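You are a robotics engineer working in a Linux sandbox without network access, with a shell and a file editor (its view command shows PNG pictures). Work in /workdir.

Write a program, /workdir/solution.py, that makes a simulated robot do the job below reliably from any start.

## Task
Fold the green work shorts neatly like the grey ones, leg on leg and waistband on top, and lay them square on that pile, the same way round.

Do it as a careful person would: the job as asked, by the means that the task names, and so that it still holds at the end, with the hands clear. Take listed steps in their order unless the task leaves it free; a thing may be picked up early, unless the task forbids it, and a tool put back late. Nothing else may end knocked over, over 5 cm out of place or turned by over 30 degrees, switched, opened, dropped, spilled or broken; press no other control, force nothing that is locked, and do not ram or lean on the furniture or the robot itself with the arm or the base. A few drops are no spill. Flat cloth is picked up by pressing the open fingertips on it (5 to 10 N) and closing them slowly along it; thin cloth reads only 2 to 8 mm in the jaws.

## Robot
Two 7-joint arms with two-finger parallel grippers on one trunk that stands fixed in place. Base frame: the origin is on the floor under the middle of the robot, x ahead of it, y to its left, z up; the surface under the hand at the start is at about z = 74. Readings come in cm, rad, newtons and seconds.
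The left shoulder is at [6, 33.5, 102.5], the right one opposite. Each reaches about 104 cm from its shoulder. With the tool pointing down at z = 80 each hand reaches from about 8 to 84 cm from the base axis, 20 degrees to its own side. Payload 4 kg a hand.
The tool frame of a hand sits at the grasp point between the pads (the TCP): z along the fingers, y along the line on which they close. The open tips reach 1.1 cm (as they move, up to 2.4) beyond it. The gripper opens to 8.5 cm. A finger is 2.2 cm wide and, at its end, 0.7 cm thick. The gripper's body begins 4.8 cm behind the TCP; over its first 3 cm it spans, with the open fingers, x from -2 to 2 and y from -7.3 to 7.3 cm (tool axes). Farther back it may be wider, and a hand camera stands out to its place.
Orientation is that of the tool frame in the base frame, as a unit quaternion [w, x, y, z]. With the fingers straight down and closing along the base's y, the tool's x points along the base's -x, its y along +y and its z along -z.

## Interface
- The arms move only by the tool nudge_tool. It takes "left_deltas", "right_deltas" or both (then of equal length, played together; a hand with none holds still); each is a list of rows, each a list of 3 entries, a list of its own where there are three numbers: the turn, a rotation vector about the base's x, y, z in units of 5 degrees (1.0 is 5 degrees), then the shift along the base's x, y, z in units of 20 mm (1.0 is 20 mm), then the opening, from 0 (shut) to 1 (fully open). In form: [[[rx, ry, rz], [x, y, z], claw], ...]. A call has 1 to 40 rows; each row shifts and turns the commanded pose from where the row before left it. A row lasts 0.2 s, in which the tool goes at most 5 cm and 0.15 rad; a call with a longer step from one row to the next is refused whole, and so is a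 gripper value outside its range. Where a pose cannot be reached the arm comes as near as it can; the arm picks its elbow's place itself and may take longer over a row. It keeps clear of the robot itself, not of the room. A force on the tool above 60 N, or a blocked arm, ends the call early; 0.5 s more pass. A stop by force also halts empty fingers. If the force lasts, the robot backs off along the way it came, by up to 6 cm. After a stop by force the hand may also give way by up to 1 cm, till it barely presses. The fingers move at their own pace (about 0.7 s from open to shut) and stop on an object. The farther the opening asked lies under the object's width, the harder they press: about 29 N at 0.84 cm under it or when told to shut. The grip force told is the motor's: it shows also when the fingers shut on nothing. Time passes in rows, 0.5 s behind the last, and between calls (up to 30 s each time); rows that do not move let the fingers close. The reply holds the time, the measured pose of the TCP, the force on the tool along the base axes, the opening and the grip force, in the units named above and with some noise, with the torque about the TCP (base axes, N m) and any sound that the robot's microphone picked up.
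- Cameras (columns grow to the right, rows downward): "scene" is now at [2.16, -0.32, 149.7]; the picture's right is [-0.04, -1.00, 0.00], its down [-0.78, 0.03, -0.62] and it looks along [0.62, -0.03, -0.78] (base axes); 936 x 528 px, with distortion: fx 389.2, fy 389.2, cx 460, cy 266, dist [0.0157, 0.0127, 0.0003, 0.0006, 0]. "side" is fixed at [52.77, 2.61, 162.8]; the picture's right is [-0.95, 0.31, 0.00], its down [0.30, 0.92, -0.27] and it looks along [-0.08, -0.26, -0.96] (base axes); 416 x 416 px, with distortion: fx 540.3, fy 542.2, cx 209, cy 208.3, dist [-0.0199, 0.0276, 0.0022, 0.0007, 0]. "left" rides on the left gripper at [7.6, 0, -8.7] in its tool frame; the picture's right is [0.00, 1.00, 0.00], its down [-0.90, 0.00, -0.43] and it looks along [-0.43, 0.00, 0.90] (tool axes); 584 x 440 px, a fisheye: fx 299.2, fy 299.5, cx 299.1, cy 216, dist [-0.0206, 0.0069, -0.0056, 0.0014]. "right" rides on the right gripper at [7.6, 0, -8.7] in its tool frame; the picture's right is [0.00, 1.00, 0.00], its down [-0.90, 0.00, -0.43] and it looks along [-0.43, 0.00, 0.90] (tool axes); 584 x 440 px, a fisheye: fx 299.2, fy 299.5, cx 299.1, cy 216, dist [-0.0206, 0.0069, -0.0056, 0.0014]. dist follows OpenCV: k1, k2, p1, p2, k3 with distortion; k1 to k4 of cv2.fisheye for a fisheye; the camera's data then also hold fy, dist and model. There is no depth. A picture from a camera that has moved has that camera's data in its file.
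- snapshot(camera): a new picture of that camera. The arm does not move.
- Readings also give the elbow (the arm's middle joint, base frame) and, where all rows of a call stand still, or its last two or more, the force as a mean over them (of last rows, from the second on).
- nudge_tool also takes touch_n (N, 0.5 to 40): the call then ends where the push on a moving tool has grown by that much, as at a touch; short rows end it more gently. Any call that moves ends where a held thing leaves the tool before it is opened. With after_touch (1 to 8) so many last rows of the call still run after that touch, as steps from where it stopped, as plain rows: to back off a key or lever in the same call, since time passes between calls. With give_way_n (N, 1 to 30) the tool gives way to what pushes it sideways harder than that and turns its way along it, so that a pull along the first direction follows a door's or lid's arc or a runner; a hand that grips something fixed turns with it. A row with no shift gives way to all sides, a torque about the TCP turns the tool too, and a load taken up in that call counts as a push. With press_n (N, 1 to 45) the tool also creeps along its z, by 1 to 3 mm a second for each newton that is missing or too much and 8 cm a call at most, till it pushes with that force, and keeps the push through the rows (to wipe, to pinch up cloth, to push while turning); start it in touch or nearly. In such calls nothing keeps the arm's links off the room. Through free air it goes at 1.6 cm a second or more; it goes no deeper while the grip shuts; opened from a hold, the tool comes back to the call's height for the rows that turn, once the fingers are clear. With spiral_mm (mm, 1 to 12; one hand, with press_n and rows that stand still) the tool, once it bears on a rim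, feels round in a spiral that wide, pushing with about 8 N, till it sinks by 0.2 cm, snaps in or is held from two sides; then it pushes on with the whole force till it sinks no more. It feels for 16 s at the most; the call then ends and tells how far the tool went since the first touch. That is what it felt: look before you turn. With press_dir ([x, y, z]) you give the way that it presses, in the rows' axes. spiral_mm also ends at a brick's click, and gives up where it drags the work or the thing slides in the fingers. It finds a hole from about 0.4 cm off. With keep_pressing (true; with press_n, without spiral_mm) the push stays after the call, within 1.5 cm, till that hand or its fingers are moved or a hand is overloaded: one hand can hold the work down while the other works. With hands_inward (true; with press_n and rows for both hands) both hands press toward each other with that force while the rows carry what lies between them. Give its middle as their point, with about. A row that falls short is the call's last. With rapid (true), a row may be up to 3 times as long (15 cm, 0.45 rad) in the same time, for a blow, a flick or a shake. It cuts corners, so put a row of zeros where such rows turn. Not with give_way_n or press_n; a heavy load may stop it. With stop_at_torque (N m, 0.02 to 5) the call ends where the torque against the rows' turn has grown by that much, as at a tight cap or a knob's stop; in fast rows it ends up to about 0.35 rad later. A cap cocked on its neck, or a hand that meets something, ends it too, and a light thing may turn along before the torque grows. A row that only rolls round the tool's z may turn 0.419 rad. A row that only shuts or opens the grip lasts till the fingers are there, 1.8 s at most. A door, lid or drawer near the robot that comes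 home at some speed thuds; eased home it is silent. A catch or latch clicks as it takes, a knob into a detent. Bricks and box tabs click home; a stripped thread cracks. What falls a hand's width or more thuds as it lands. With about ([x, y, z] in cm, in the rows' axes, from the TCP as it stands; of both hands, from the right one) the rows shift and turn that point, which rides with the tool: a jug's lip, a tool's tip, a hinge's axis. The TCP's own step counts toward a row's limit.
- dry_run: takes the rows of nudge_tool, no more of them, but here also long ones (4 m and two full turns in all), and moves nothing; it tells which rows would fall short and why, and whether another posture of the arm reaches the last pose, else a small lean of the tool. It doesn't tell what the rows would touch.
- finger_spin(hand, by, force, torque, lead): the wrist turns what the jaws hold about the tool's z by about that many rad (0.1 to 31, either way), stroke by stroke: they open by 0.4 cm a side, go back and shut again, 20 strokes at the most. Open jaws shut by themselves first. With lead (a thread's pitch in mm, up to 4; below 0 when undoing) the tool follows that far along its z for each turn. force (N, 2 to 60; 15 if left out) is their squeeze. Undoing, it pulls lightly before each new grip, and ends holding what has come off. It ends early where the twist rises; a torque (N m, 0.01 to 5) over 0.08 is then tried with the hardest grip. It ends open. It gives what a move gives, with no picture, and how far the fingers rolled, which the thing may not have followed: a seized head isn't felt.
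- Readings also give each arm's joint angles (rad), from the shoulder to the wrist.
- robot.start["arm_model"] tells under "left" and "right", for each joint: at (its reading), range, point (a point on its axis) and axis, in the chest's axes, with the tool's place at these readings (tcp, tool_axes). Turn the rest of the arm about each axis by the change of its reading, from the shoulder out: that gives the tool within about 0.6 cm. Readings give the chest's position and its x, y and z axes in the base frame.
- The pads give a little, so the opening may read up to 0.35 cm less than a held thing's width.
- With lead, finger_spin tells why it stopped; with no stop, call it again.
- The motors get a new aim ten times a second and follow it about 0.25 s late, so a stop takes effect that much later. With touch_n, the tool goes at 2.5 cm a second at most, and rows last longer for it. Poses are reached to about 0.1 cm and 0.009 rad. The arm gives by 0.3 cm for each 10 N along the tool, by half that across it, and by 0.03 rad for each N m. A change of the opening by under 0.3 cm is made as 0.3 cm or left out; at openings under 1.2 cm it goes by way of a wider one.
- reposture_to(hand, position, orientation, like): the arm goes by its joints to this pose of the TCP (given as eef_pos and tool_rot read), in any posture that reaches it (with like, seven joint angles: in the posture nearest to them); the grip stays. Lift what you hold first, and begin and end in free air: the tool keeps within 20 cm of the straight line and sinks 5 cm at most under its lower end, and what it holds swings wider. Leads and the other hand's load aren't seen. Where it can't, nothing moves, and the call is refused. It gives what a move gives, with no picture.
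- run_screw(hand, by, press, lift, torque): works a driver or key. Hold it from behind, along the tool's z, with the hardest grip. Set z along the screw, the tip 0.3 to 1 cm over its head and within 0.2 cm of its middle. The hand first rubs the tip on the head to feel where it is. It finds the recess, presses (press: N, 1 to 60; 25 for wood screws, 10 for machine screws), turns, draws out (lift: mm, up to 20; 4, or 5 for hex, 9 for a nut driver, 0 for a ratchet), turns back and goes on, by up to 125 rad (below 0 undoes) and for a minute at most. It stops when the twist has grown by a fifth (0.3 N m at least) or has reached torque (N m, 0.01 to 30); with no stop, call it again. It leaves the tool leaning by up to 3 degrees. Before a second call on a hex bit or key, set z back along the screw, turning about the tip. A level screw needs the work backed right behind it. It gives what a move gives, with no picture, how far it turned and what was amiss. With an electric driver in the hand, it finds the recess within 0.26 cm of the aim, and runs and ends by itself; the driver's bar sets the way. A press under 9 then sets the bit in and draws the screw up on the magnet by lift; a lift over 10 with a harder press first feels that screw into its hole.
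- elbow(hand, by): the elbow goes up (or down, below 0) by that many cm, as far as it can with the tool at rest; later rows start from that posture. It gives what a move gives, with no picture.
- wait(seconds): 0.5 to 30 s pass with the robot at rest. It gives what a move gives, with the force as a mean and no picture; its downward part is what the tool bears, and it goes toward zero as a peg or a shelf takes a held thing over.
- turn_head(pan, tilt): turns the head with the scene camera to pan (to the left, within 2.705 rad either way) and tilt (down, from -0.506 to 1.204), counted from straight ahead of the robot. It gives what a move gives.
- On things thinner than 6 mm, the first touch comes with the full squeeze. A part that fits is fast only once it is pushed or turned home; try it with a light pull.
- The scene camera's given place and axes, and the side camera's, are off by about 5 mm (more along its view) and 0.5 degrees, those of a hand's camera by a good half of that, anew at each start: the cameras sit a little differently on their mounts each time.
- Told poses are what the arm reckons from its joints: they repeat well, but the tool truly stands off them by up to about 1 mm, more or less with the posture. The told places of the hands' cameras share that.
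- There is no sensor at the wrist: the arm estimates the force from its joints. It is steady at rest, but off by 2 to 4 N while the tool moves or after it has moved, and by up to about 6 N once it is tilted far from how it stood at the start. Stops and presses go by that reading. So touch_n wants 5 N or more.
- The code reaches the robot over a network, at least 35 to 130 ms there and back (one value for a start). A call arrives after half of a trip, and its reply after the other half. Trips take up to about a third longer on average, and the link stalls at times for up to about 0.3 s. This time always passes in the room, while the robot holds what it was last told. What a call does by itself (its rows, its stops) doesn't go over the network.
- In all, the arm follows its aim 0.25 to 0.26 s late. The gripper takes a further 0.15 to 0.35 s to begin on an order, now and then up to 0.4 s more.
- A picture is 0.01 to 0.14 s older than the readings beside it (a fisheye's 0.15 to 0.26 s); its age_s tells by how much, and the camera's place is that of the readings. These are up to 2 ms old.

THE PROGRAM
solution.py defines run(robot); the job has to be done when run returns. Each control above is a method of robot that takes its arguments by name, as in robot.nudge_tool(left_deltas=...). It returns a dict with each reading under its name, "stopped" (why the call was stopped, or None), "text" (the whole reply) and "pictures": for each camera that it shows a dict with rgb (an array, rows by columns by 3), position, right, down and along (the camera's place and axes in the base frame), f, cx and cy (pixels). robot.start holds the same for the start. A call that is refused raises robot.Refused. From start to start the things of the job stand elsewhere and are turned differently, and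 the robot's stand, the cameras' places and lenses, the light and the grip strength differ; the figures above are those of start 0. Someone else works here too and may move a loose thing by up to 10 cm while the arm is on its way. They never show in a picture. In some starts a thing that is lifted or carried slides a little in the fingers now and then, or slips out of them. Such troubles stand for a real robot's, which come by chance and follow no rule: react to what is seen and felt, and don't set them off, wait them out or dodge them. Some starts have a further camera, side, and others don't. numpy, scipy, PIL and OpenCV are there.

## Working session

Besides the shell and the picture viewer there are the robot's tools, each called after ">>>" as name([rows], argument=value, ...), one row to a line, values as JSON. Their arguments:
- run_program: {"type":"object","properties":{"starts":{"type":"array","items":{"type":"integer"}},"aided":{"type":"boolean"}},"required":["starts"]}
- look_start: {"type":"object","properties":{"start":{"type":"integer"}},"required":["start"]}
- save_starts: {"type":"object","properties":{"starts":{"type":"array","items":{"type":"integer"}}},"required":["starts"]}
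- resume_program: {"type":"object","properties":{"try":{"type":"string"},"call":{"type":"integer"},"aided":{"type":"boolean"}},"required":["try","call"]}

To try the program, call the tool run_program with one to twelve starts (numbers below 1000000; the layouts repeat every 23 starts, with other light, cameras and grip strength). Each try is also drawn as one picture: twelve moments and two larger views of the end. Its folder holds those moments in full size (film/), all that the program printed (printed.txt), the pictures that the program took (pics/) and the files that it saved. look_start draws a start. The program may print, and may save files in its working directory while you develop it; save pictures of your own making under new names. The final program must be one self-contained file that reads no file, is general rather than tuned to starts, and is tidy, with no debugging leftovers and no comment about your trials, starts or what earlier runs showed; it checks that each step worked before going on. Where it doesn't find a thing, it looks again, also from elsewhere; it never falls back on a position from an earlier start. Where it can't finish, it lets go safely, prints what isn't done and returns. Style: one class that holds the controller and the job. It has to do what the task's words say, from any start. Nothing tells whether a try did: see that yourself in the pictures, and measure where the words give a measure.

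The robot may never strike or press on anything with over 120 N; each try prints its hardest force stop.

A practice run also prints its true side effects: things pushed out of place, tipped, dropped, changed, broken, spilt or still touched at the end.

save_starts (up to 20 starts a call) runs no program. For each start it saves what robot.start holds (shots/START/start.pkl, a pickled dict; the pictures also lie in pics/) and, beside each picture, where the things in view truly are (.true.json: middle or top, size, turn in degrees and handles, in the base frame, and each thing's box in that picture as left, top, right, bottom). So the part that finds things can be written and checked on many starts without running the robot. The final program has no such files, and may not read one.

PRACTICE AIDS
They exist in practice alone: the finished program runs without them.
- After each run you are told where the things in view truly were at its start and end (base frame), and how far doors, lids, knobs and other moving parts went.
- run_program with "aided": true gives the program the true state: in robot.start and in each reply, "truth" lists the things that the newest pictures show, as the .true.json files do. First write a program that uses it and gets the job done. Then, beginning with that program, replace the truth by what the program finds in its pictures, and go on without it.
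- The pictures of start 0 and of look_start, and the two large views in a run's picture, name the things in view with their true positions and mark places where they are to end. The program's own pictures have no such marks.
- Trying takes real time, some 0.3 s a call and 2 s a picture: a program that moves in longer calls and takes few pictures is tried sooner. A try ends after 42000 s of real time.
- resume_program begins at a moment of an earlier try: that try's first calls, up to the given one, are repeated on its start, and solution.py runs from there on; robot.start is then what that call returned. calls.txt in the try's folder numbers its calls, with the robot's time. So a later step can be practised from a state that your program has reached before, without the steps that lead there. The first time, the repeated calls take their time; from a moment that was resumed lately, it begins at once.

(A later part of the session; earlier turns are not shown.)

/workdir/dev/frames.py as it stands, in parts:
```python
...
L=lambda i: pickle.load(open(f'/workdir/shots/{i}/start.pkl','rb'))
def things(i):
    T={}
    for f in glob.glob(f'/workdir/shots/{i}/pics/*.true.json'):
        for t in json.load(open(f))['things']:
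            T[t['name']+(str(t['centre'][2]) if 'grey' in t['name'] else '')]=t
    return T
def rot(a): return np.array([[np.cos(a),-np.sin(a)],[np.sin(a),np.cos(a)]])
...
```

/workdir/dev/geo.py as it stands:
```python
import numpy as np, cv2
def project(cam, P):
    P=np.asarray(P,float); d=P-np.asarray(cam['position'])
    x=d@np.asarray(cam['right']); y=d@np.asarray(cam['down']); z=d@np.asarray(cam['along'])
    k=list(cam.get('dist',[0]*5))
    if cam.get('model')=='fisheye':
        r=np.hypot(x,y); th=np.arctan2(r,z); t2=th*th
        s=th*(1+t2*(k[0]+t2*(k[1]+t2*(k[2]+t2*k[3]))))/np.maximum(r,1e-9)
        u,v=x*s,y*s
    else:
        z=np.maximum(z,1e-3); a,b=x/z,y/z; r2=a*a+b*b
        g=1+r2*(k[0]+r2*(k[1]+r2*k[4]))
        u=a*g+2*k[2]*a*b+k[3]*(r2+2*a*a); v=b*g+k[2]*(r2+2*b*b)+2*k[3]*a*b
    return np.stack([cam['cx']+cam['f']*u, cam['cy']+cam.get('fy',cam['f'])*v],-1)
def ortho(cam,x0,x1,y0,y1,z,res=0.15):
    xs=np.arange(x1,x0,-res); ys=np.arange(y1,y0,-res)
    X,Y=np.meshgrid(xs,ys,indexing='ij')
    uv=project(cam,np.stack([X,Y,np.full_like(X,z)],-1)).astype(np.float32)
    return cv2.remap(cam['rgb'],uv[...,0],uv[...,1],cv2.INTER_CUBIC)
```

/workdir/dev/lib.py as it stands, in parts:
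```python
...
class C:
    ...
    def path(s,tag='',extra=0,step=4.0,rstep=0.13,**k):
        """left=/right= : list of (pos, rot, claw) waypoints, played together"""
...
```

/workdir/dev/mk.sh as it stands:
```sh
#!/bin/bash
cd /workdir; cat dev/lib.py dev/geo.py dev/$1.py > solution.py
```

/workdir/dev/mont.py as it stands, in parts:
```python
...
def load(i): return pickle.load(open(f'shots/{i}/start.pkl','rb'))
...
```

```bash
cd /workdir; cat > dev/a.py <<'E'
import pickle,sys,json; sys.path.insert(0,'dev')
from geo import *
from frames import *
for i in [11]+list(range(34,265,23)):
    s=L(i); T=things(i)
    print(i,s['left_eef_pos'],s['pictures']['scene']['f'],s['pictures']['scene']['cx'],s['pictures']['right']['f'],list(s['pictures']),T['green shorts']['centre'],T['green shorts']['neck'],T.get('folded grey shorts76.4',{}).get('centre'))
ims=[]
for f in('p01_right','p03_right'):
    p=pickle.load(open(f'runs/008_start11/{f}.pkl','rb'))
    im=np.clip(ortho(p,28,72,-72,-28,77.2,0.055)[:,:,::-1]*1.2,0,255).astype(np.uint8).copy()
    px=lambda x,y:(int((-28-y)/.055),int((72-x)/.055))
    for c,a in(((50.1,-50.3),-83),((48.4,-52),-85)):
        B=np.array([[1,1],[1,-1],[-1,-1],[-1,1]])*[31.7/2,27.8/2]@rot(np.radians(a)).T+c
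        cv2.polylines(im,[np.array([px(*b) for b in B])],True,(0,0,255),1)
    for x in range(30,72,5):
        for y in range(-70,-28,5): cv2.circle(im,px(x,y),2,(255,0,0),-1)
    ims.append(im)
cv2.imwrite('out/a.png',np.hstack(ims))
E
python3 dev/a.py
```

```text
11 [44.25, 12.66, 110.81] 397.4 460.0 299.2 ['scene', 'right', 'left', 'side'] [44.3, -2.2, 77.3] [47.3, -9.5, 74.1] [50.1, -50.3, 76.4]
34 [45.1, 9.11, 107.16] 410.1 460.0 299.2 ['scene', 'right', 'left', 'side'] [44.3, -2.2, 77.3] [47.3, -9.5, 74.1] [50.1, -50.3, 76.4]
57 [52.82, 12.65, 102.65] 340.2 460.0 299.2 ['scene', 'right', 'left', 'side'] [44.3, -2.2, 77.3] [47.3, -9.5, 74.1] [50.1, -50.3, 76.4]
80 [45.28, 7.66, 105.86] 406.8 460.0 299.2 ['scene', 'right', 'left', 'side'] [44.3, -2.2, 77.3] [47.3, -9.5, 74.1] [50.1, -50.3, 76.4]
103 [44.96, 9.74, 106.29] 418.9 460.0 299.2 ['scene', 'right', 'left', 'side'] [44.3, -2.2, 77.3] [47.3, -9.5, 74.1] [50.1, -50.3, 76.4]
126 [45.14, 8.86, 108.22] 349.9 460.0 299.2 ['scene', 'right', 'left', 'side'] [44.3, -2.2, 77.3] [47.3, -9.5, 74.1] [50.1, -50.3, 76.4]
149 [44.31, 12.17, 107.48] 407.9 460.0 299.2 ['scene', 'right', 'left', 'side'] [44.3, -2.2, 77.3] [47.3, -9.5, 74.1] [50.1, -50.3, 76.4]
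172 [44.99, 9.68, 103.38] 412.0 460.0 299.2 ['scene', 'right', 'left', 'side'] [44.3, -2.2, 77.3] [47.3, -9.5, 74.1] [50.1, -50.3, 76.4]
195 [44.91, 9.83, 107.24] 323.4 460.0 299.2 ['scene', 'right', 'left', 'side'] [44.3, -2.2, 77.3] [47.3, -9.5, 74.1] [50.1, -50.3, 76.4]
218 [51.1, 18.47, 102.55] 397.9 460.0 299.2 ['scene', 'right', 'left', 'side'] [44.3, -2.2, 77.3] [47.3, -9.5, 74.1] [50.1, -50.3, 76.4]
241 [43.67, 14.45, 107.69] 426.4 460.0 299.2 ['scene', 'right', 'left', 'side'] [44.3, -2.2, 77.3] [47.3, -9.5, 74.1] [50.1, -50.3, 76.4]
264 [51.32, 17.88, 102.02] 409.4 460.0 299.2 ['scene', 'right', 'left', 'side'] [44.3, -2.2, 77.3] [47.3, -9.5, 74.1] [50.1, -50.3, 76.4]
```

View /workdir/out/a.png

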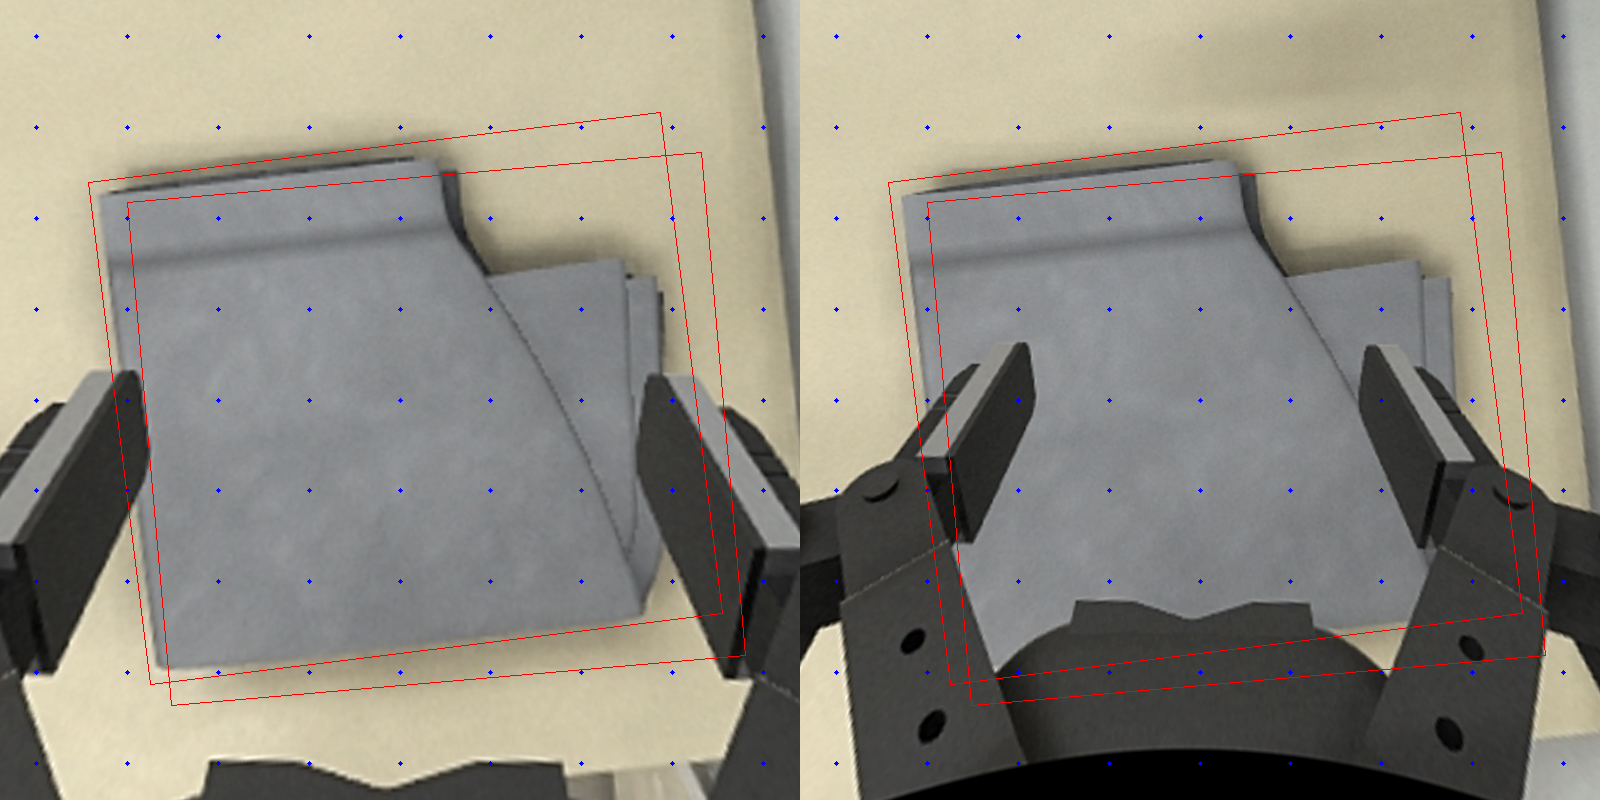

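```bash
cd /workdir; cat > dev/lib.py <<'E'
import numpy as np, cv2, time, pickle, json
from scipy.spatial.transform import Rotation as Rot
FLIP=Rot.from_quat([1,0,0,0])
SH={'left':np.array([6,33.5,102.5]),'right':np.array([6,-33.5,102.5])}
OT={'left':'right','right':'left'}
def U(a): return np.array([np.cos(np.radians(a)),np.sin(np.radians(a))])
def ang(v): return float(np.degrees(np.arctan2(v[1],v[0])))
def pose(p,head=0,tilt=0,tdir=None):
    """x y z heading leanx leany"""
    return np.array([*p,head,*(tilt*U(head if tdir is None else tdir))],float)
def rot_of(v):
    return Rot.from_rotvec(np.radians([v[5],-v[4],0]))*Rot.from_euler('z',v[3],degrees=True)*FLIP
def ext(gap): return np.sqrt(5.72**2-(gap/2-.55)**2)-3.28
_LOG=open('log.txt','a')
def P(*a): print(*a,file=_LOG,flush=True)
class C:
    def __init__(s,robot):
        s.r=robot; s.st=robot.start; s.n=0; s.t0=time.time()
        s.claw={h:(0.0 if s.st[h+'_grip_force']>5 else min(1,s.st[h+'_finger_gap']/8.5)) for h in SH}
    def pos(s,h): return np.array(s.st[h+'_eef_pos'],float)
    def rot(s,h): q=s.st[h+'_tool_rot']; return Rot.from_quat([*q[1:],q[0]])
    def cur(s,h):
        R=s.rot(h); z=R.apply([0,0,1]); t=np.degrees(np.arccos(np.clip(-z[2],-1,1))); l=t*U(ang(z))
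        x=(Rot.from_rotvec(np.radians([l[1],-l[0],0])).inv()*R).apply([1,0,0]); a=ang(x)
        j=s.st[h+'_joint angles']; est=np.degrees(j[6]+j[4]*np.cos(j[5])*(abs(j[5])<1))*(-1 if h=='left' else 1)+ang(s.pos(h)-SH[h])
        a+=360*np.round((est-a)/360)
        return np.array([*s.pos(h),a,*l])
    def log(s,tag):
        st=s.st; w=[l[:170] for l in st['text'].split('\n') if 'reach' in l or 'sound' in l or 'heard' in l or 'left the' in l]
        P(f"[{tag}] t={st['clock']} real={time.time()-s.t0:.0f}",*[f"| {h[0]} {np.round(s.pos(h),1).tolist()} F{st[h+'_wrist_force']} gap {st[h+'_finger_gap']}" for h in SH],(st['stopped'] or '')[:70],*w)
        if any('reach' in l for l in w) and 'shut' not in tag: raise RuntimeError('short')
    def truth(s,st=None):
        for t in (st or s.st).get('truth',[]) or []:
            if t['name']=='green shorts': return t
    def oc(s): return np.array(s.truth()['own_corners'])
    def nudge(s,tag='',**k):
        s.st=s.r.nudge_tool(**k); s.log(tag); return s.st
    def go(s,tag='',extra=0,step=4.5,rstep=0.14,claw={},**k):
        g={h:k.pop(h) for h in SH if h in k}
        g={h:np.atleast_2d(v) for h,v in g.items()}
        cur={h:s.cur(h) for h in g}; V={h:[cur[h]] for h in g}
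        for i in range(len(next(iter(g.values())))):
            st=step[i] if np.ndim(step) else step
            n=1
            for h in g:
                d=g[h][i]-V[h][-1]
                n=max(n,int(np.ceil(max(np.linalg.norm(d[:3])/st,np.radians(np.hypot(abs(d[3])+.45*np.linalg.norm(d[4:]),np.linalg.norm(d[4:])))/rstep)-1e-6)))
            for h in g: V[h]+=list(np.linspace(V[h][-1],g[h][i],n+1)[1:])
        rows={}
        for h in g:
            s.claw[h]=float(claw.get(h,s.claw[h])); R=[rot_of(v) for v in V[h]]
            rows[h]=[[(np.degrees((R[i+1]*R[i].inv()).as_rotvec())/5).tolist(),((V[h][i+1]-V[h][i])[:3]/2).tolist(),s.claw[h]] for i in range(len(R)-1)]+[[[0,0,0],[0,0,0],s.claw[h]]]*extra
        for i in range(0,len(rows[h]),40):
            s.nudge(tag,**{a+'_deltas':b[i:i+40] for a,b in rows.items()},**k)
            if s.st['stopped']: break
    def grip(s,tag,**k):
        g={h:k.pop(h) for h in SH if h in k}; s.claw.update(g)
        s.nudge(tag,**{h+'_deltas':[[[0,0,0],[0,0,0],float(v)]] for h,v in g.items()},**k)
    def snap(s,cam,tag=''):
        r=s.r.snapshot(camera=cam); p=r['pictures'][cam]
        t=s.truth(r) or {}; s.st=dict(s.st,**{k:v for k,v in r.items() if k not in('text','stopped')}); s.n+=1
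        P('snap',s.n,cam,tag,{k:v for k,v in t.items() if k not in('name','corners')})
        pickle.dump(dict(p,truth=t,st={k:v for k,v in r.items() if k!='pictures'}),open(f'p{s.n:02d}_{cam}_{tag}.pkl','wb'))
        return p
    def head(s,p):
        d=np.array(p)-[0,0,149.]
        s.st=s.r.turn_head(pan=float(np.arctan2(d[1],d[0])),tilt=float(np.clip(np.arctan2(-d[2],np.hypot(d[0],d[1])),-.5,1.2)))
    def pinch(s,op=.6,z0=74.3,hover=88,press=7,**k):
        """hand=(xy, heading, tilt)"""
        def at(z): 
            return {h:pose([*(np.array(xy)[:2]-2.3*np.sin(np.radians(t))*U(hd)),z+(2.3*np.cos(np.radians(t))+1.1*np.sin(np.radians(t)))],hd,t) for h,(xy,hd,t) in k.items()}
        a,b=at(hover),at(z0+.6)
        s.go('down',claw={h:op for h in k},step=[4.5,4],**{h:[a[h],b[h]] for h in k})
        s.nudge('press',press_n=press,**{h+'_deltas':[[[0,0,0],[0,0,0],op]]*3 for h in k})
        s.grip('shut',press_n=press,**{h:0 for h in k})
    def shift(s,h,d):
        v=s.cur(h); v[:3]+=d; return v
KEYS={44.25:0,45.1:1,52.82:2,45.28:3,44.96:4,45.14:5,44.31:6,44.99:7,44.91:8,51.1:9,43.67:10,51.32:11}
def variant(robot): return KEYS[robot.start['left_eef_pos'][0]]
PARK={'left':pose([40,42,108],0),'right':pose([42,-50,108],0)}
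E
cat > dev/e6.py <<'E'
def finish(c,away=(0,0,8)):
    c.grip('open',left=.5,right=.5)
    c.go('away',**{h:[c.shift(h,away),PARK[h]] for h in SH})
    c.head([50,0,74]); c.snap('scene','end')
def hang(c,h,z=142,xy=(48,-2)):
    sg=1 if h=='left' else -1
    v=c.shift(h,[0,0,15]); o=OT[h]
    c.go('hang',extra=2,**{h:[v,pose([*xy,z],-sg*35,70)],o:[c.cur(o),PARK[o]]})
def tail(c,h,i=None):
    """lay the lowest part on the table toward the other hand, pinch it"""
    sg=1 if h=='left' else -1; o=OT[h]
    oc=c.oc(); i=int(np.argmin(oc[:,2])) if i is None else i
    L=c.pos(h)[2]-oc[i,2]; v=c.cur(h)
    a=v.copy(); a[:3]=[48,-2-sg*14,74+L-2]; b=v.copy(); b[:3]=[48,-2+sg*22,74+L-32]; b[4:]*=.7; b[3]=-sg*45
    c.go('tail',**{h:[a,b]}); c.head([48,-2,85]); c.snap('scene','tail')
    p=c.oc()[i]; d=c.pos(h)[:2]-p[:2]; d/=np.linalg.norm(d)
    c.pinch(**{o:(p[:2]+1.5*d,0,0)}); return i
def run(robot):
    c=C(robot); v=variant(robot); P('variant',v)
    oc=c.oc(); g=np.array(c.truth()['centre'])
    c.go('turn',left=pose(c.pos('left'),20),right=pose(c.pos('right'),-20))
    y0=-1
    if v<3:
        c.pinch(left=(oc[3],-90,0),z0=74.8)
        hang(c,'left'); c.head([48,-2,110]); c.st=robot.wait(seconds=1); c.snap('scene','hang')
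        p=c.oc()[2]; hd=float(np.clip(ang(np.array([48,-2])-p[:2]),-10,100)); a=rot_of(pose(p,hd,55)).apply([0,0,1])
        c.go('pre',right=pose(p-10*a+[0,0,1],hd,55),claw={'right':.9}); c.snap('right'); p=c.oc()[2]
        c.go('in',right=pose(p+1.0*a+[0,0,.7],hd,55),step=3); c.grip('shut',right=0)
        W=lambda x,z,t:dict(left=pose([x,y0+17,z],-70,t,-15),right=pose([x,y0-17,z],70,t,15))
        def run_(tag,L,**k): c.go(tag,**{h:[W(*w)[h] for w in L] for h in SH},**k)
        run_('level',[(55,128,50)],extra=2); c.snap('scene','level')
        if v==0: run_('lay',[(78,124,55),(76,118,55),(55,97,35),(40,85,15),(30,78.5,0)])
        if v==1: run_('lay',[(32,126,45),(32,112,30),(50,90,20),(72,79,20)])
        if v==2:
            run_('back',[(40,124,50)],extra=2)
            run_('fling',[(50,125,50),(65,125,55),(79,123,60),(74,112,55),(63,101,45),(52,91,30),(42,84,15),(30,78.5,0)],step=[15]*6+[8,5],rstep=.44,rapid=True)
        finish(c)
    else:
        if v==3:
            c.go('top',left=[pose([*g[:2],95],0),pose([*g[:2],82],0)],claw={'left':.8}); c.grip('shut',left=0); h='left'
            hang(c,h,z=130); c.snap('scene','hang'); tail(c,h)
            c.grip('open',left=.6); c.go('off',left=PARK['left']); h='right'
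        if v==4:
            p=oc[1][:2]; d=g[:2]-p; c.pinch(right=(p+1*d/np.linalg.norm(d),0,0)); h='right'
        if v==5:
            c.pinch(left=(oc[3],-90,0),z0=74.8); h='left'
        hang(c,h); c.head([48,-2,110]); c.snap('scene','hang'); tail(c,h,{3:None,4:0,5:1}[v])
        w=26 if v<5 else 30
        W=lambda x,z,t:dict(left=pose([x,y0+w,z],-45,t,0),right=pose([x,y0-w,z],45,t,0))
        def run_(tag,L,**k): c.go(tag,**{h:[W(*w)[h] for w in L] for h in SH},**k)
        run_('level',[(58,130,55)],extra=3); c.head([58,0,105]); c.snap('scene','level')
        run_('lay',[(78,124,55),(76,118,55),(55,97,35),(42,86,10),(33,82,0)])
        finish(c)
E
dev/mk.sh e6
```

```text
(no output)
```

>>> run_program(starts=[11,34,57,80,103,126], aided=true)

```text
start 11: the program ran to its end; ended at 44 s after 19 calls; force stops 0; side effects: none; picture: runs/010_start11/film.png
truly, at the start (base frame, cm): green shorts middle [44.3, -2.2, 77.3], its own corners (two of the hem, then the upper outer ends) [[39.4, -1.7, 74.1], [41.4, -13.4, 74.1], [52.4, -13.4, 74.4], [53.1, 1.7, 74.3]], the middle of its top edge [47.3, -9.5, 74.1], 19% lying open; folded grey shorts middle [50.1, -50.3, 76.4], turned -83.0 degrees; folded grey shorts middle [48.4, -52.0, 74.8], turned -85.0 degrees; notched end middle [34.3, 38.5, 82.5], turned -84.0 degrees; sample box middle [52.6, 40.9, 82.6], turned -84.0 degrees; plain end middle [33.8, 43.3, 82.5], turned -84.0 degrees
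truly, at the end (base frame, cm): green shorts middle [53.8, 0.4, 74.6], its own corners (two of the hem, then the upper outer ends) [[76.2, 26.7, 75.1], [77.2, -16.5, 75.7], [31.0, -18.5, 74.9], [30.0, 16.0, 75.3]], the middle of its top edge [32.7, -0.7, 74.4], 81% lying open; plain end middle [33.8, 43.3, 82.5], turned -84.0 degrees; notched end middle [34.3, 38.5, 82.5], turned -84.0 degrees; sample box middle [52.6, 40.9, 82.6], turned -84.0 degrees; folded grey shorts middle [50.1, -50.3, 76.4], turned -83.0 degrees; plywood back middle [33.3, 61.4, 81.1], turned -84.0 degrees; folded grey shorts middle [48.4, -52.0, 74.8], turned -85.0 degrees; three-socket carton middle [56.2, 67.7, 82.9], turned -122.0 degrees; four-switch carton middle [48.5, 72.8, 81.5], turned 60.0 degrees

start 34: the program ran to its end; ended at 46 s after 19 calls; force stops 0; side effects: none; picture: runs/010_start34/film.png
truly, at the start (base frame, cm): green shorts middle [44.3, -2.2, 77.3], its own corners (two of the hem, then the upper outer ends) [[39.4, -1.7, 74.1], [41.4, -13.4, 74.1], [52.4, -13.4, 74.4], [53.1, 1.7, 74.3]], the middle of its top edge [47.3, -9.5, 74.1], 19% lying open; folded grey shorts middle [50.1, -50.3, 76.4], turned -83.0 degrees; folded grey shorts middle [48.4, -52.0, 74.8], turned -85.0 degrees; notched end middle [34.3, 38.5, 82.5], turned -84.0 degrees; sample box middle [52.6, 40.9, 82.6], turned -84.0 degrees; plain end middle [33.8, 43.3, 82.5], turned -84.0 degrees
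truly, at the end (base frame, cm): green shorts middle [46.4, 15.4, 76.1], its own corners (two of the hem, then the upper outer ends) [[33.7, 24.0, 74.1], [55.8, -3.9, 74.4], [45.9, 14.8, 74.3], [71.5, 16.1, 74.6]], the middle of its top edge [52.2, 14.1, 74.2], 32% lying open; plain end middle [33.8, 43.3, 82.5], turned -84.0 degrees; notched end middle [34.3, 38.5, 82.5], turned -84.0 degrees; sample box middle [52.6, 40.9, 82.6], turned -84.0 degrees; folded grey shorts middle [50.1, -50.3, 76.4], turned -83.0 degrees; plywood back middle [33.3, 61.4, 81.1], turned -84.0 degrees; folded grey shorts middle [48.4, -52.0, 74.8], turned -85.0 degrees; three-socket carton middle [56.2, 67.7, 82.9], turned -122.0 degrees; four-switch carton middle [48.5, 72.8, 81.5], turned 60.0 degrees

start 57: the program ran to its end; ended at 45 s after 20 calls; force stops 0; side effects: none; picture: runs/010_start57/film.png
truly, at the start (base frame, cm): green shorts middle [44.3, -2.2, 77.3], its own corners (two of the hem, then the upper outer ends) [[39.4, -1.7, 74.1], [41.4, -13.4, 74.1], [52.4, -13.4, 74.4], [53.1, 1.7, 74.3]], the middle of its top edge [47.3, -9.5, 74.1], 19% lying open; sample box middle [52.6, 40.9, 82.6], turned -84.0 degrees; folded grey shorts middle [50.1, -50.3, 76.4], turned -83.0 degrees; notched end middle [34.3, 38.5, 82.5], turned -84.0 degrees; folded grey shorts middle [48.4, -52.0, 74.8], turned -85.0 degrees; plain end middle [33.8, 43.3, 82.5], turned -84.0 degrees
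truly, at the end (base frame, cm): green shorts middle [56.4, 15.4, 75.7], its own corners (two of the hem, then the upper outer ends) [[73.0, 21.3, 76.2], [53.7, -6.8, 74.2], [65.6, 11.6, 77.3], [31.3, 15.5, 74.9]], the middle of its top edge [50.4, 14.1, 76.3], 34% lying open; plain end middle [33.8, 43.3, 82.5], turned -84.0 degrees; notched end middle [34.3, 38.5, 82.5], turned -84.0 degrees; sample box middle [52.6, 40.9, 82.6], turned -84.0 degrees; folded grey shorts middle [50.1, -50.3, 76.4], turned -83.0 degrees; plywood back middle [33.3, 61.4, 81.1], turned -84.0 degrees; folded grey shorts middle [48.4, -52.0, 74.8], turned -85.0 degrees; three-socket carton middle [56.2, 67.7, 82.9], turned -122.0 degrees; four-switch carton middle [48.5, 72.8, 81.5], turned 60.0 degrees

start 80: the program crashed; ended at 22 s after 6 calls; force stops 0; side effects: ws shorts is still touched; picture: runs/010_start80/film.png
truly, at the start (base frame, cm): green shorts middle [44.3, -2.2, 77.3], its own corners (two of the hem, then the upper outer ends) [[39.4, -1.7, 74.1], [41.4, -13.4, 74.1], [52.4, -13.4, 74.4], [53.1, 1.7, 74.3]], the middle of its top edge [47.3, -9.5, 74.1], 19% lying open; folded grey shorts middle [50.1, -50.3, 76.4], turned -83.0 degrees; notched end middle [34.3, 38.5, 82.5], turned -84.0 degrees; folded grey shorts middle [48.4, -52.0, 74.8], turned -85.0 degrees; sample box middle [52.6, 40.9, 82.6], turned -84.0 degrees; plain end middle [33.8, 43.3, 82.5], turned -84.0 degrees
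truly, at the end (base frame, cm): green shorts middle [50.9, 1.9, 78.8], its own corners (two of the hem, then the upper outer ends) [[44.6, -18.6, 74.3], [56.3, 1.4, 77.4], [51.2, -4.3, 78.9], [55.2, -11.1, 74.2]], the middle of its top edge [54.6, -7.6, 78.7], 22% lying open; sample box middle [52.6, 40.9, 82.6], turned -84.0 degrees; notched end middle [34.3, 38.5, 82.5], turned -84.0 degrees; folded grey shorts middle [50.1, -50.3, 76.4], turned -83.0 degrees; plain end middle [33.8, 43.3, 82.5], turned -84.0 degrees; folded grey shorts middle [48.4, -52.0, 74.8], turned -85.0 degrees
Traceback (most recent call last):
  File "solution.py", line 140, in run
    hang(c,h,z=130); c.snap('scene','hang'); tail(c,h)
                                             ~~~~^^^^^
  File "solution.py", line 114, in tail
    c.go('tail',**{h:[a,b]}); c.head([48,-2,85]); c.snap('scene','tail')
    ~~~~^^^^^^^^^^^^^^^^^^^^
  File "solution.py", line 54, in go
    s.nudge(tag,**{a+'_deltas':b[i:i+40] for a,b in rows.items()},**k)
    ~~~~~~~^^^^^^^^^^^^^^^^^^^^^^^^^^^^^^^^^^^^^^^^^^^^^^^^^^^^^^^^^^^
  File "solution.py", line 37, in nudge
    s.st=s.r.nudge_tool(**k); s.log(tag); return s.st
                              ~~~~~^^^^^
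  File "solution.py", line 31, in log
    if any('reach' in l for l in w) and 'shut' not in tag: raise RuntimeError('short')
                                                           ^^^^^^^^^^^^^^^^^^^^^^^^^^^
RuntimeError: short

start 103: the program ran to its end; ended at 47 s after 21 calls; force stops 0; side effects: none; picture: runs/010_start103/film.png
truly, at the start (base frame, cm): green shorts middle [44.3, -2.2, 77.3], its own corners (two of the hem, then the upper outer ends) [[39.4, -1.7, 74.1], [41.4, -13.4, 74.1], [52.4, -13.4, 74.4], [53.1, 1.7, 74.3]], the middle of its top edge [47.3, -9.5, 74.1], 19% lying open; folded grey shorts middle [50.1, -50.3, 76.4], turned -83.0 degrees; folded grey shorts middle [48.4, -52.0, 74.8], turned -85.0 degrees; notched end middle [34.3, 38.5, 82.5], turned -84.0 degrees; sample box middle [52.6, 40.9, 82.6], turned -84.0 degrees; plain end middle [33.8, 43.3, 82.5], turned -84.0 degrees
truly, at the end (base frame, cm): green shorts middle [42.5, -0.7, 75.3], its own corners (two of the hem, then the upper outer ends) [[34.2, 24.9, 76.8], [42.7, -18.0, 74.5], [51.4, -17.5, 74.3], [64.3, 10.5, 75.6]], the middle of its top edge [60.4, -5.3, 75.5], 52% lying open; plain end middle [33.8, 43.3, 82.5], turned -84.0 degrees; notched end middle [34.3, 38.5, 82.5], turned -84.0 degrees; sample box middle [52.6, 40.9, 82.6], turned -84.0 degrees; folded grey shorts middle [50.1, -50.3, 76.4], turned -83.0 degrees; plywood back middle [33.3, 61.4, 81.1], turned -84.0 degrees; folded grey shorts middle [48.4, -52.0, 74.8], turned -85.0 degrees; three-socket carton middle [56.2, 67.7, 82.9], turned -122.0 degrees; four-switch carton middle [48.5, 72.8, 81.5], turned 60.0 degrees

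start 126: the program ran to its end; ended at 48 s after 21 calls; force stops 0; side effects: none; picture: runs/010_start126/film.png
truly, at the start (base frame, cm): green shorts middle [44.3, -2.2, 77.3], its own corners (two of the hem, then the upper outer ends) [[39.4, -1.7, 74.1], [41.4, -13.4, 74.1], [52.4, -13.4, 74.4], [53.1, 1.7, 74.3]], the middle of its top edge [47.3, -9.5, 74.1], 19% lying open; folded grey shorts middle [50.1, -50.3, 76.4], turned -83.0 degrees; folded grey shorts middle [48.4, -52.0, 74.8], turned -85.0 degrees; notched end middle [34.3, 38.5, 82.5], turned -84.0 degrees; sample box middle [52.6, 40.9, 82.6], turned -84.0 degrees; plain end middle [33.8, 43.3, 82.5], turned -84.0 degrees
truly, at the end (base frame, cm): green shorts middle [40.7, -0.8, 74.8], its own corners (two of the hem, then the upper outer ends) [[63.2, 3.8, 74.1], [32.7, -32.3, 74.3], [53.8, 2.4, 77.8], [32.8, 25.0, 81.0]], the middle of its top edge [44.5, 14.6, 74.6], 56% lying open; plain end middle [33.8, 43.3, 82.5], turned -84.0 degrees; notched end middle [34.3, 38.5, 82.5], turned -84.0 degrees; sample box middle [52.6, 40.9, 82.6], turned -84.0 degrees; folded grey shorts middle [50.1, -50.3, 76.4], turned -83.0 degrees; plywood back middle [33.3, 61.4, 81.1], turned -84.0 degrees; folded grey shorts middle [48.4, -52.0, 74.8], turned -85.0 degrees; three-socket carton middle [56.2, 67.7, 82.9], turned -122.0 degrees; four-switch carton middle [48.5, 72.8, 81.5], turned 60.0 degrees
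```

```bash
cd /workdir; cat > dev/top.py <<'E'
import sys,pickle,glob; sys.path.insert(0,'/workdir/dev')
from geo import *
# top.py cols res x0 x1 y0 y1 files(pkl)...   prefix 'r:' = raw picture
cols=int(sys.argv[1]); res=float(sys.argv[2]); x0,x1,y0,y1=map(float,sys.argv[3:7]); ims=[]
H,W=len(np.arange(x1,x0,-res)),len(np.arange(y1,y0,-res))
for f in sys.argv[7:]:
    raw=f.startswith('r:'); f=f[2:] if raw else f
    g=sorted(glob.glob(f))
    if not g: ims.append(np.zeros((H,W,3),np.uint8)); continue
    f=g[-1]; p=pickle.load(open(f,'rb')); t=p.get('truth') or {}
    if raw:
        im=p['rgb'][:,:,::-1].copy()
        if 'own_corners' in t:
            for k,u in enumerate(project(p,t['own_corners'])): cv2.circle(im,tuple(np.int32(u)),4,(0,0,255) if k<2 else (255,0,0),1)
        h,w=im.shape[:2]; ww=min(w,int(h*W/H)); im=cv2.resize(im[:,(w-ww)//2:(w+ww)//2],(W,H),interpolation=cv2.INTER_AREA)
    else:
        im=ortho(p,x0,x1,y0,y1,74.5,res)[:,:,::-1].copy()
        for k,c in enumerate(t.get('own_corners',[])): cv2.circle(im,(int((y1-c[1])/res),int((x1-c[0])/res)),4,(0,0,255) if k<2 else (255,0,0),1)
    im=np.clip(im*(150/max(60,np.percentile(im,75))),0,255).astype(np.uint8)
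    cv2.putText(im,f.replace('runs/','').replace('.pkl','').replace('start',''),(3,12),0,.42,(0,0,255),1); ims.append(im)
while len(ims)%cols: ims.append(ims[0]*0)
cv2.imwrite('/workdir/out/a.png',np.vstack([np.hstack(ims[i:i+cols]) for i in range(0,len(ims),cols)]))
E
for s in 11 34 57 80 103 126; do echo == $s; grep '^\[' runs/010_start$s/log.txt | sed -E 's/F\[[^]]*\]//g' | cut -c1-240 | grep -E 'shut|level|away|reach'; done;  python3 dev/top.py 5 0.22 15 95 -40 40 $(for s in 11 34 57 103 126; do echo "r:runs/010_start$s/p*level.pkl"; done) $(for s in 11 34 57 103 126; do echo "runs/010_start$s/p*end.pkl"; done)
```

```text
== 11
[shut] t=13.0 real=53 | l [53.1, 1.4, 77.0]  gap 0.16 | r [46.7, -27.8, 102.0]  gap 8.52 
[shut] t=28.5 real=159 | l [48.0, -1.8, 141.6]  gap 0.16 | r [54.6, -11.4, 104.7]  gap 0.12 
[level] t=31.9 real=182 | l [54.9, 15.9, 128.1]  gap 0.16 | r [55.0, -18.1, 128.0]  gap 0.08 
[away] t=42.1 real=243 | l [40.0, 42.1, 108.0]  gap 4.24 | r [41.9, -50.0, 108.0]  gap 4.2 
== 34
[shut] t=12.8 real=54 | l [53.0, 1.5, 76.8]  gap 0.28 | r [43.8, -32.2, 105.8]  gap 8.53 
[shut] t=28.2 real=167 | l [48.1, -1.8, 141.6]  gap 0.24 | r [59.0, -0.0, 106.8]  gap 0.0 
[level] t=31.6 real=192 | l [54.9, 16.0, 128.0]  gap 0.24 | r [55.0, -18.0, 128.0]  gap 0.0 
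[away] t=44.3 real=283 | l [40.0, 42.1, 108.0]  gap 4.24 | r [42.0, -50.1, 108.0]  gap 4.24 
== 57
[shut] t=13.0 real=52 | l [53.0, 1.7, 77.0]  gap 0.2 | r [47.1, -27.2, 106.7]  gap 8.53 
[shut] t=28.9 real=168 | l [48.1, -1.9, 141.6]  gap 0.2 | r [59.9, -0.7, 106.4]  gap 0.0 
[level] t=32.3 real=193 | l [55.0, 15.9, 127.9]  gap 0.16 | r [55.0, -17.9, 128.0]  gap 0.0 
[away] t=44.0 real=267 | l [40.0, 42.1, 108.0]  gap 4.24 | r [41.8, -50.0, 108.0]  gap 4.24 
== 80
[shut] t=10.4 real=47 | l [44.3, -2.2, 82.0]  gap 0.48 | r [44.9, -30.6, 110.4]  gap 8.53 
[tail] t=21.6 real=177 | l [48.2, 14.2, 89.7]  gap 0.48 | r [41.9, -50.0, 108.0]  gap 8.53  left hand out of reach, approached as far as the arm can: row 15 (row 15: joint 4 at its end (1 is at the shoulder); short by 3.3 cm and 0.017 rad)
== 103
[shut] t=12.2 real=67 | l [44.9, 9.7, 106.3]  gap 8.53 | r [41.8, -12.2, 77.0]  gap 0.64 
[shut] t=30.6 real=274 | l [59.1, 12.6, 76.8]  gap 0.24 | r [48.0, -23.9, 99.5]  gap 0.6 
[level] t=34.4 real=310 | l [57.8, 24.8, 129.7]  gap 0.24 | r [58.1, -26.6, 130.2]  gap 0.6 
[away] t=46.1 real=387 | l [39.3, 42.4, 107.1]  gap 4.24 | r [41.5, -50.3, 107.8]  gap 4.32 
== 126
[shut] t=12.9 real=51 | l [53.1, 1.6, 77.1]  gap 0.2 | r [45.2, -30.1, 107.9]  gap 8.51 
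[shut] t=31.2 real=186 | l [48.0, 20.0, 109.6]  gap 0.2 | r [47.7, -23.9, 76.8]  gap 0.59 
[level] t=35.1 real=223 | l [58.1, 28.8, 130.1]  gap 0.2 | r [57.8, -30.8, 129.7]  gap 0.52 
[away] t=46.3 real=305 | l [39.0, 42.2, 107.0]  gap 4.28 | r [41.5, -50.1, 107.9]  gap 4.25 
```

View /workdir/out/a.png

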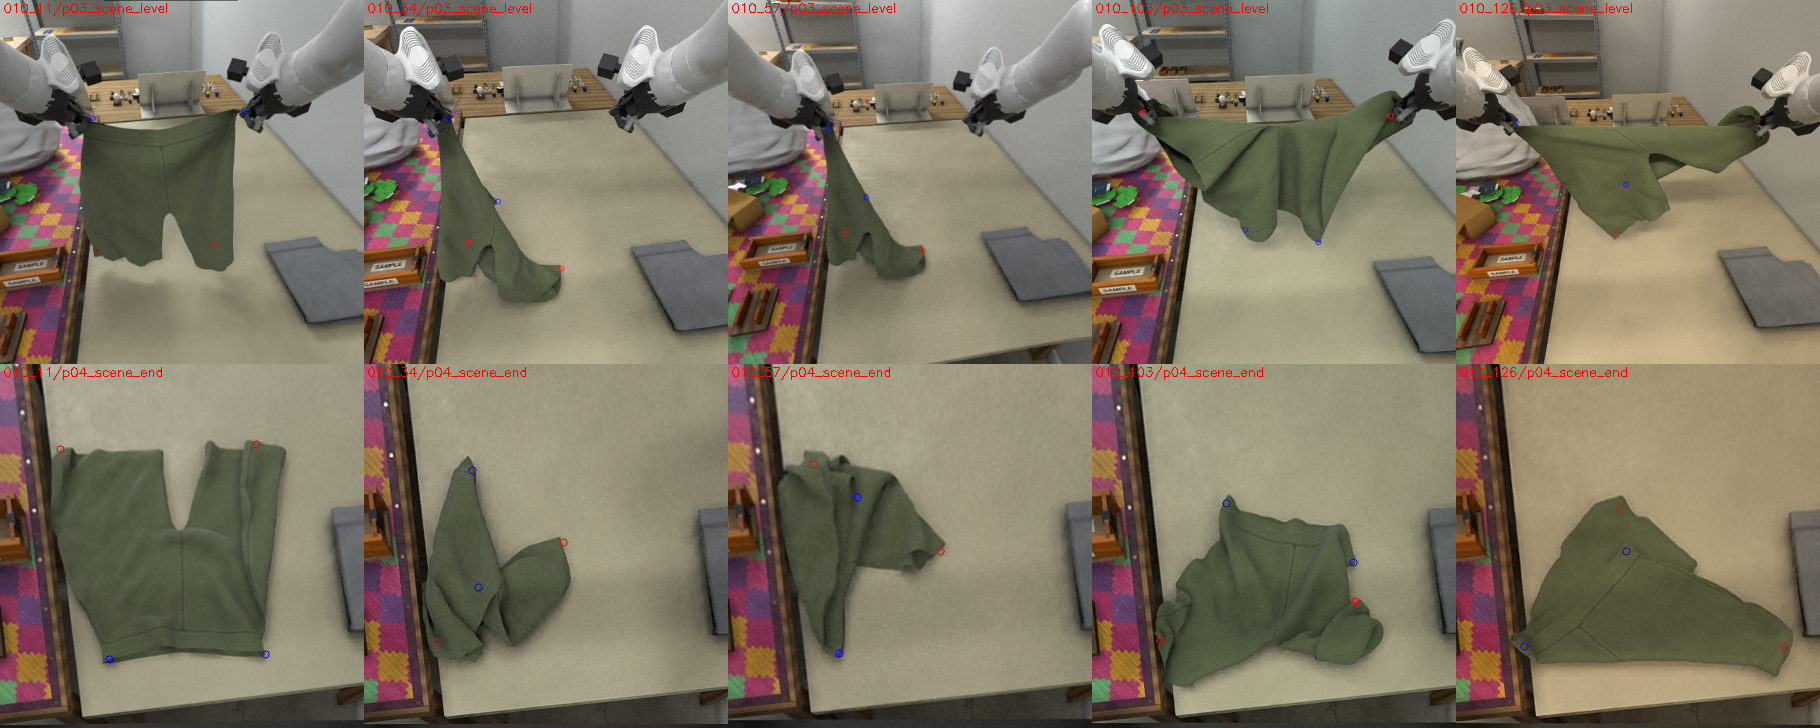

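```bash
cd /workdir; grep '^\[' runs/010_start11/log.txt | cut -c1-40; cat > dev/e7.py <<'E'
def run(robot):
    c=C(robot); c.snap('scene'); oc=c.oc()
    A,B=oc[3][:2],oc[2][:2]
    c.pinch(op=.5,left=(A+[1.2,-1.5],-90,0),right=(B+[1.2,1.5],90,0))
    c.snap('left'); c.snap('right')
    w=np.linalg.norm(c.pos('left')-c.pos('right'))/2+.5; y0=-4
    W=lambda x,z,t,dz=0,dy=0:dict(left=pose([x,y0+w*np.cos(np.arcsin(dz/w))+dy,z+dz],-80,t,-15),right=pose([x,y0-w*np.cos(np.arcsin(dz/w))+dy,z-dz],80,t,15))
    def run_(tag,L,**k): c.go(tag,**{h:[W(*w)[h] for w in L] for h in SH},**k)
    run_('lift',[(38,92,10),(60,130,50)],extra=2); c.head([60,-4,105]); c.snap('scene','level')
    run_('shake',[(60,136,50),(60,126,50),(60,136,50),(60,126,50),(60,132,50)],extra=4,step=10,rapid=True); c.snap('scene','shake')
    run_('tilt',[(60,134,50,8)],extra=2); c.snap('scene','tilt')
    run_('tilt',[(60,130,50,0)],extra=2); c.snap('scene','back')
    run_('lay',[(78,125,55),(76,118,55),(55,97,35),(40,85,15),(30,77.5,0)])
    c.grip('open',left=.5,right=.5)
    c.go('away',**{h:[c.shift(h,[0,0,8]),PARK[h]] for h in SH})
    c.head([50,0,74]); c.snap('scene','end')
E
dev/mk.sh e7
```

```text
[turn] t=5.6 real=5 | l [44.2, 12.7, 110
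[down] t=9.8 real=15 | l [53.0, 1.6, 77.
[press] t=11.0 real=30 | l [53.1, 1.6, 7
[shut] t=13.0 real=53 | l [53.1, 1.4, 77
[hang] t=17.6 real=96 | l [48.0, -1.8, 1
[pre] t=24.8 real=138 | l [48.0, -1.8, 1
[in] t=26.3 real=147 | l [48.0, -1.8, 14
[shut] t=28.5 real=159 | l [48.0, -1.8, 
[level] t=31.9 real=182 | l [54.9, 15.9,
[lay] t=37.6 real=229 | l [30.0, 16.0, 7
[open] t=39.2 real=240 | l [30.0, 16.0, 
[away] t=42.1 real=243 | l [40.0, 42.1, 
```

>>> resume_program(try="010_start11", call=19, aided=true)

```text
start 11: the program ran to its end; ended at 75 s after 20 calls; force stops 0; side effects: none; picture: runs/011_start11/film.png
truly, at the start (base frame, cm): green shorts middle [44.3, -2.2, 77.3], its own corners (two of the hem, then the upper outer ends) [[39.4, -1.7, 74.1], [41.4, -13.4, 74.1], [52.4, -13.4, 74.4], [53.1, 1.7, 74.3]], the middle of its top edge [47.3, -9.5, 74.1], 19% lying open; folded grey shorts middle [50.1, -50.3, 76.4], turned -83.0 degrees; folded grey shorts middle [48.4, -52.0, 74.8], turned -85.0 degrees; notched end middle [34.3, 38.5, 82.5], turned -84.0 degrees; sample box middle [52.6, 40.9, 82.6], turned -84.0 degrees; plain end middle [33.8, 43.3, 82.5], turned -84.0 degrees
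truly, at the end (base frame, cm): green shorts middle [52.2, -3.0, 74.5], its own corners (two of the hem, then the upper outer ends) [[74.4, 25.0, 74.9], [76.2, -18.7, 75.0], [29.7, -22.1, 74.8], [28.8, 13.2, 75.7]], the middle of its top edge [29.3, -4.0, 74.3], 84% lying open; plain end middle [33.8, 43.3, 82.5], turned -84.0 degrees; notched end middle [34.3, 38.5, 82.5], turned -84.0 degrees; sample box middle [52.6, 40.9, 82.6], turned -84.0 degrees; folded grey shorts middle [50.1, -50.3, 76.4], turned -83.0 degrees; plywood back middle [33.3, 61.4, 81.1], turned -84.0 degrees; folded grey shorts middle [48.4, -52.0, 74.8], turned -85.0 degrees; three-socket carton middle [56.2, 67.7, 82.9], turned -122.0 degrees; four-switch carton middle [48.5, 72.8, 81.5], turned 60.0 degrees
```

```bash
cd /workdir; r=$(ls -d runs/* | tail -1); cat $r/log.txt | cut -c1-250;  python3 dev/top.py 4 0.2 15 95 -45 35 $(for f in $r/p0[2-7]*.pkl; do echo r:$f; done) $r/p*end.pkl
```

```text
snap 1 scene  {'centre': [53.8, 0.4, 74.6], 'top_z': 77.1, 'own_corners': [[76.2, 26.7, 75.1], [77.2, -16.5, 75.7], [31.0, -18.5, 74.9], [30.0, 16.0, 75.3]], 'lies_open': 0.81, 'neck': [32.7, -0.7, 74.4]}
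[down] t=47.6 real=6 | l [31.2, 14.5, 77.2] F[-0.9, -0.7, -0.3] gap 4.24 | r [32.2, -17.0, 77.2] F[0.2, -0.3, -0.1] gap 4.2 
[press] t=48.8 real=13 | l [31.2, 14.5, 76.5] F[-1.1, -0.5, 3.1] gap 4.24 | r [32.3, -17.1, 76.6] F[0.6, 0.5, 1.0] gap 4.24 
[shut] t=51.3 real=33 | l [31.4, 14.4, 76.8] F[2.1, -0.9, 7.3] gap 0.96 | r [32.4, -16.9, 76.7] F[0.9, -0.9, 6.0] gap 1.04 
snap 2 left  {'centre': [53.4, 0.4, 74.5], 'top_z': 77.0, 'own_corners': [[75.8, 26.7, 75.0], [77.0, -16.3, 75.8], [32.0, -18.7, 74.7], [30.9, 16.1, 75.5]], 'lies_open': 0.82, 'neck': [31.9, -0.5, 74.4]}
snap 3 right  {'centre': [53.4, 0.4, 74.5], 'top_z': 77.0, 'own_corners': [[75.8, 26.7, 75.0], [77.0, -16.3, 75.8], [32.0, -18.7, 74.7], [30.9, 16.1, 75.5]], 'lies_open': 0.82, 'neck': [31.9, -0.5, 74.4]}
[lift] t=55.3 real=61 | l [59.8, 12.2, 129.7] F[-0.7, -0.6, -2.0] gap 0.32 | r [59.9, -20.3, 129.7] F[1.3, -1.0, -3.1] gap 1.0 
snap 4 scene level {'centre': [61.6, -3.8, 105.4], 'top_z': 129.4, 'own_corners': [[67.5, 15.9, 82.0], [65.5, -21.3, 81.6], [61.1, -21.3, 127.7], [60.4, 13.0, 128.6]], 'lies_open': 0.13, 'neck': [56.7, -4.1, 125.5]}
[shake] t=59.8 real=90 | l [60.0, 12.2, 132.0] F[0.0, -0.6, -3.3] gap 0.32 | r [60.0, -20.2, 132.0] F[0.3, -1.2, -2.2] gap 1.0 
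snap 5 scene shake {'centre': [62.3, -3.8, 107.7], 'top_z': 131.7, 'own_corners': [[68.1, 17.1, 84.5], [66.2, -21.7, 84.0], [61.2, -21.2, 130.0], [60.6, 12.9, 131.0]], 'lies_open': 0.13, 'neck': [56.6, -4.1, 127.3]}
[tilt] t=61.5 real=105 | l [60.1, 10.1, 142.0] F[-1.1, -0.1, -3.4] gap 0.32 | r [60.0, -18.1, 126.0] F[2.1, -0.2, -1.8] gap 1.0 
snap 6 scene tilt {'centre': [62.1, 1.7, 111.3], 'top_z': 141.5, 'own_corners': [[67.4, 12.0, 94.4], [64.9, -9.2, 78.7], [61.3, -19.0, 124.0], [60.7, 10.8, 141.0]], 'lies_open': 0.13, 'neck': [58.1, -3.7, 131.3]}
[tilt] t=63.3 real=118 | l [59.9, 12.3, 130.0] F[-0.8, -1.0, -3.0] gap 0.32 | r [60.0, -20.2, 130.0] F[1.7, -0.4, -2.3] gap 1.0 
snap 7 scene back {'centre': [61.8, -3.7, 105.7], 'top_z': 129.7, 'own_corners': [[65.4, 18.3, 82.4], [64.2, -18.2, 82.0], [61.2, -21.2, 128.0], [60.5, 13.0, 129.0]], 'lies_open': 0.13, 'neck': [56.7, -3.9, 125.3]}
[lay] t=68.5 real=156 | l [30.0, 12.1, 77.5] F[0.1, 0.9, 0.2] gap 0.28 | r [30.0, -20.2, 77.6] F[1.1, -0.3, -0.6] gap 1.0 
[open] t=69.9 real=166 | l [30.0, 12.1, 77.6] F[-0.7, 0.9, -0.6] gap 4.28 | r [30.0, -20.2, 77.6] F[0.7, -0.1, -0.8] gap 4.32 
[away] t=73.3 real=171 | l [40.0, 42.0, 108.0] F[-2.0, 0.8, 0.7] gap 4.28 | r [42.0, -50.0, 108.0] F[0.5, 0.5, -0.7] gap 4.32 
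snap 8 scene end {'centre': [52.2, -3.0, 74.5], 'top_z': 77.0, 'own_corners': [[74.4, 25.0, 74.9], [76.2, -18.7, 75.0], [29.7, -22.1, 74.8], [28.8, 13.2, 75.7]], 'lies_open': 0.84, 'neck': [29.3, -4.0, 74.3]}
```

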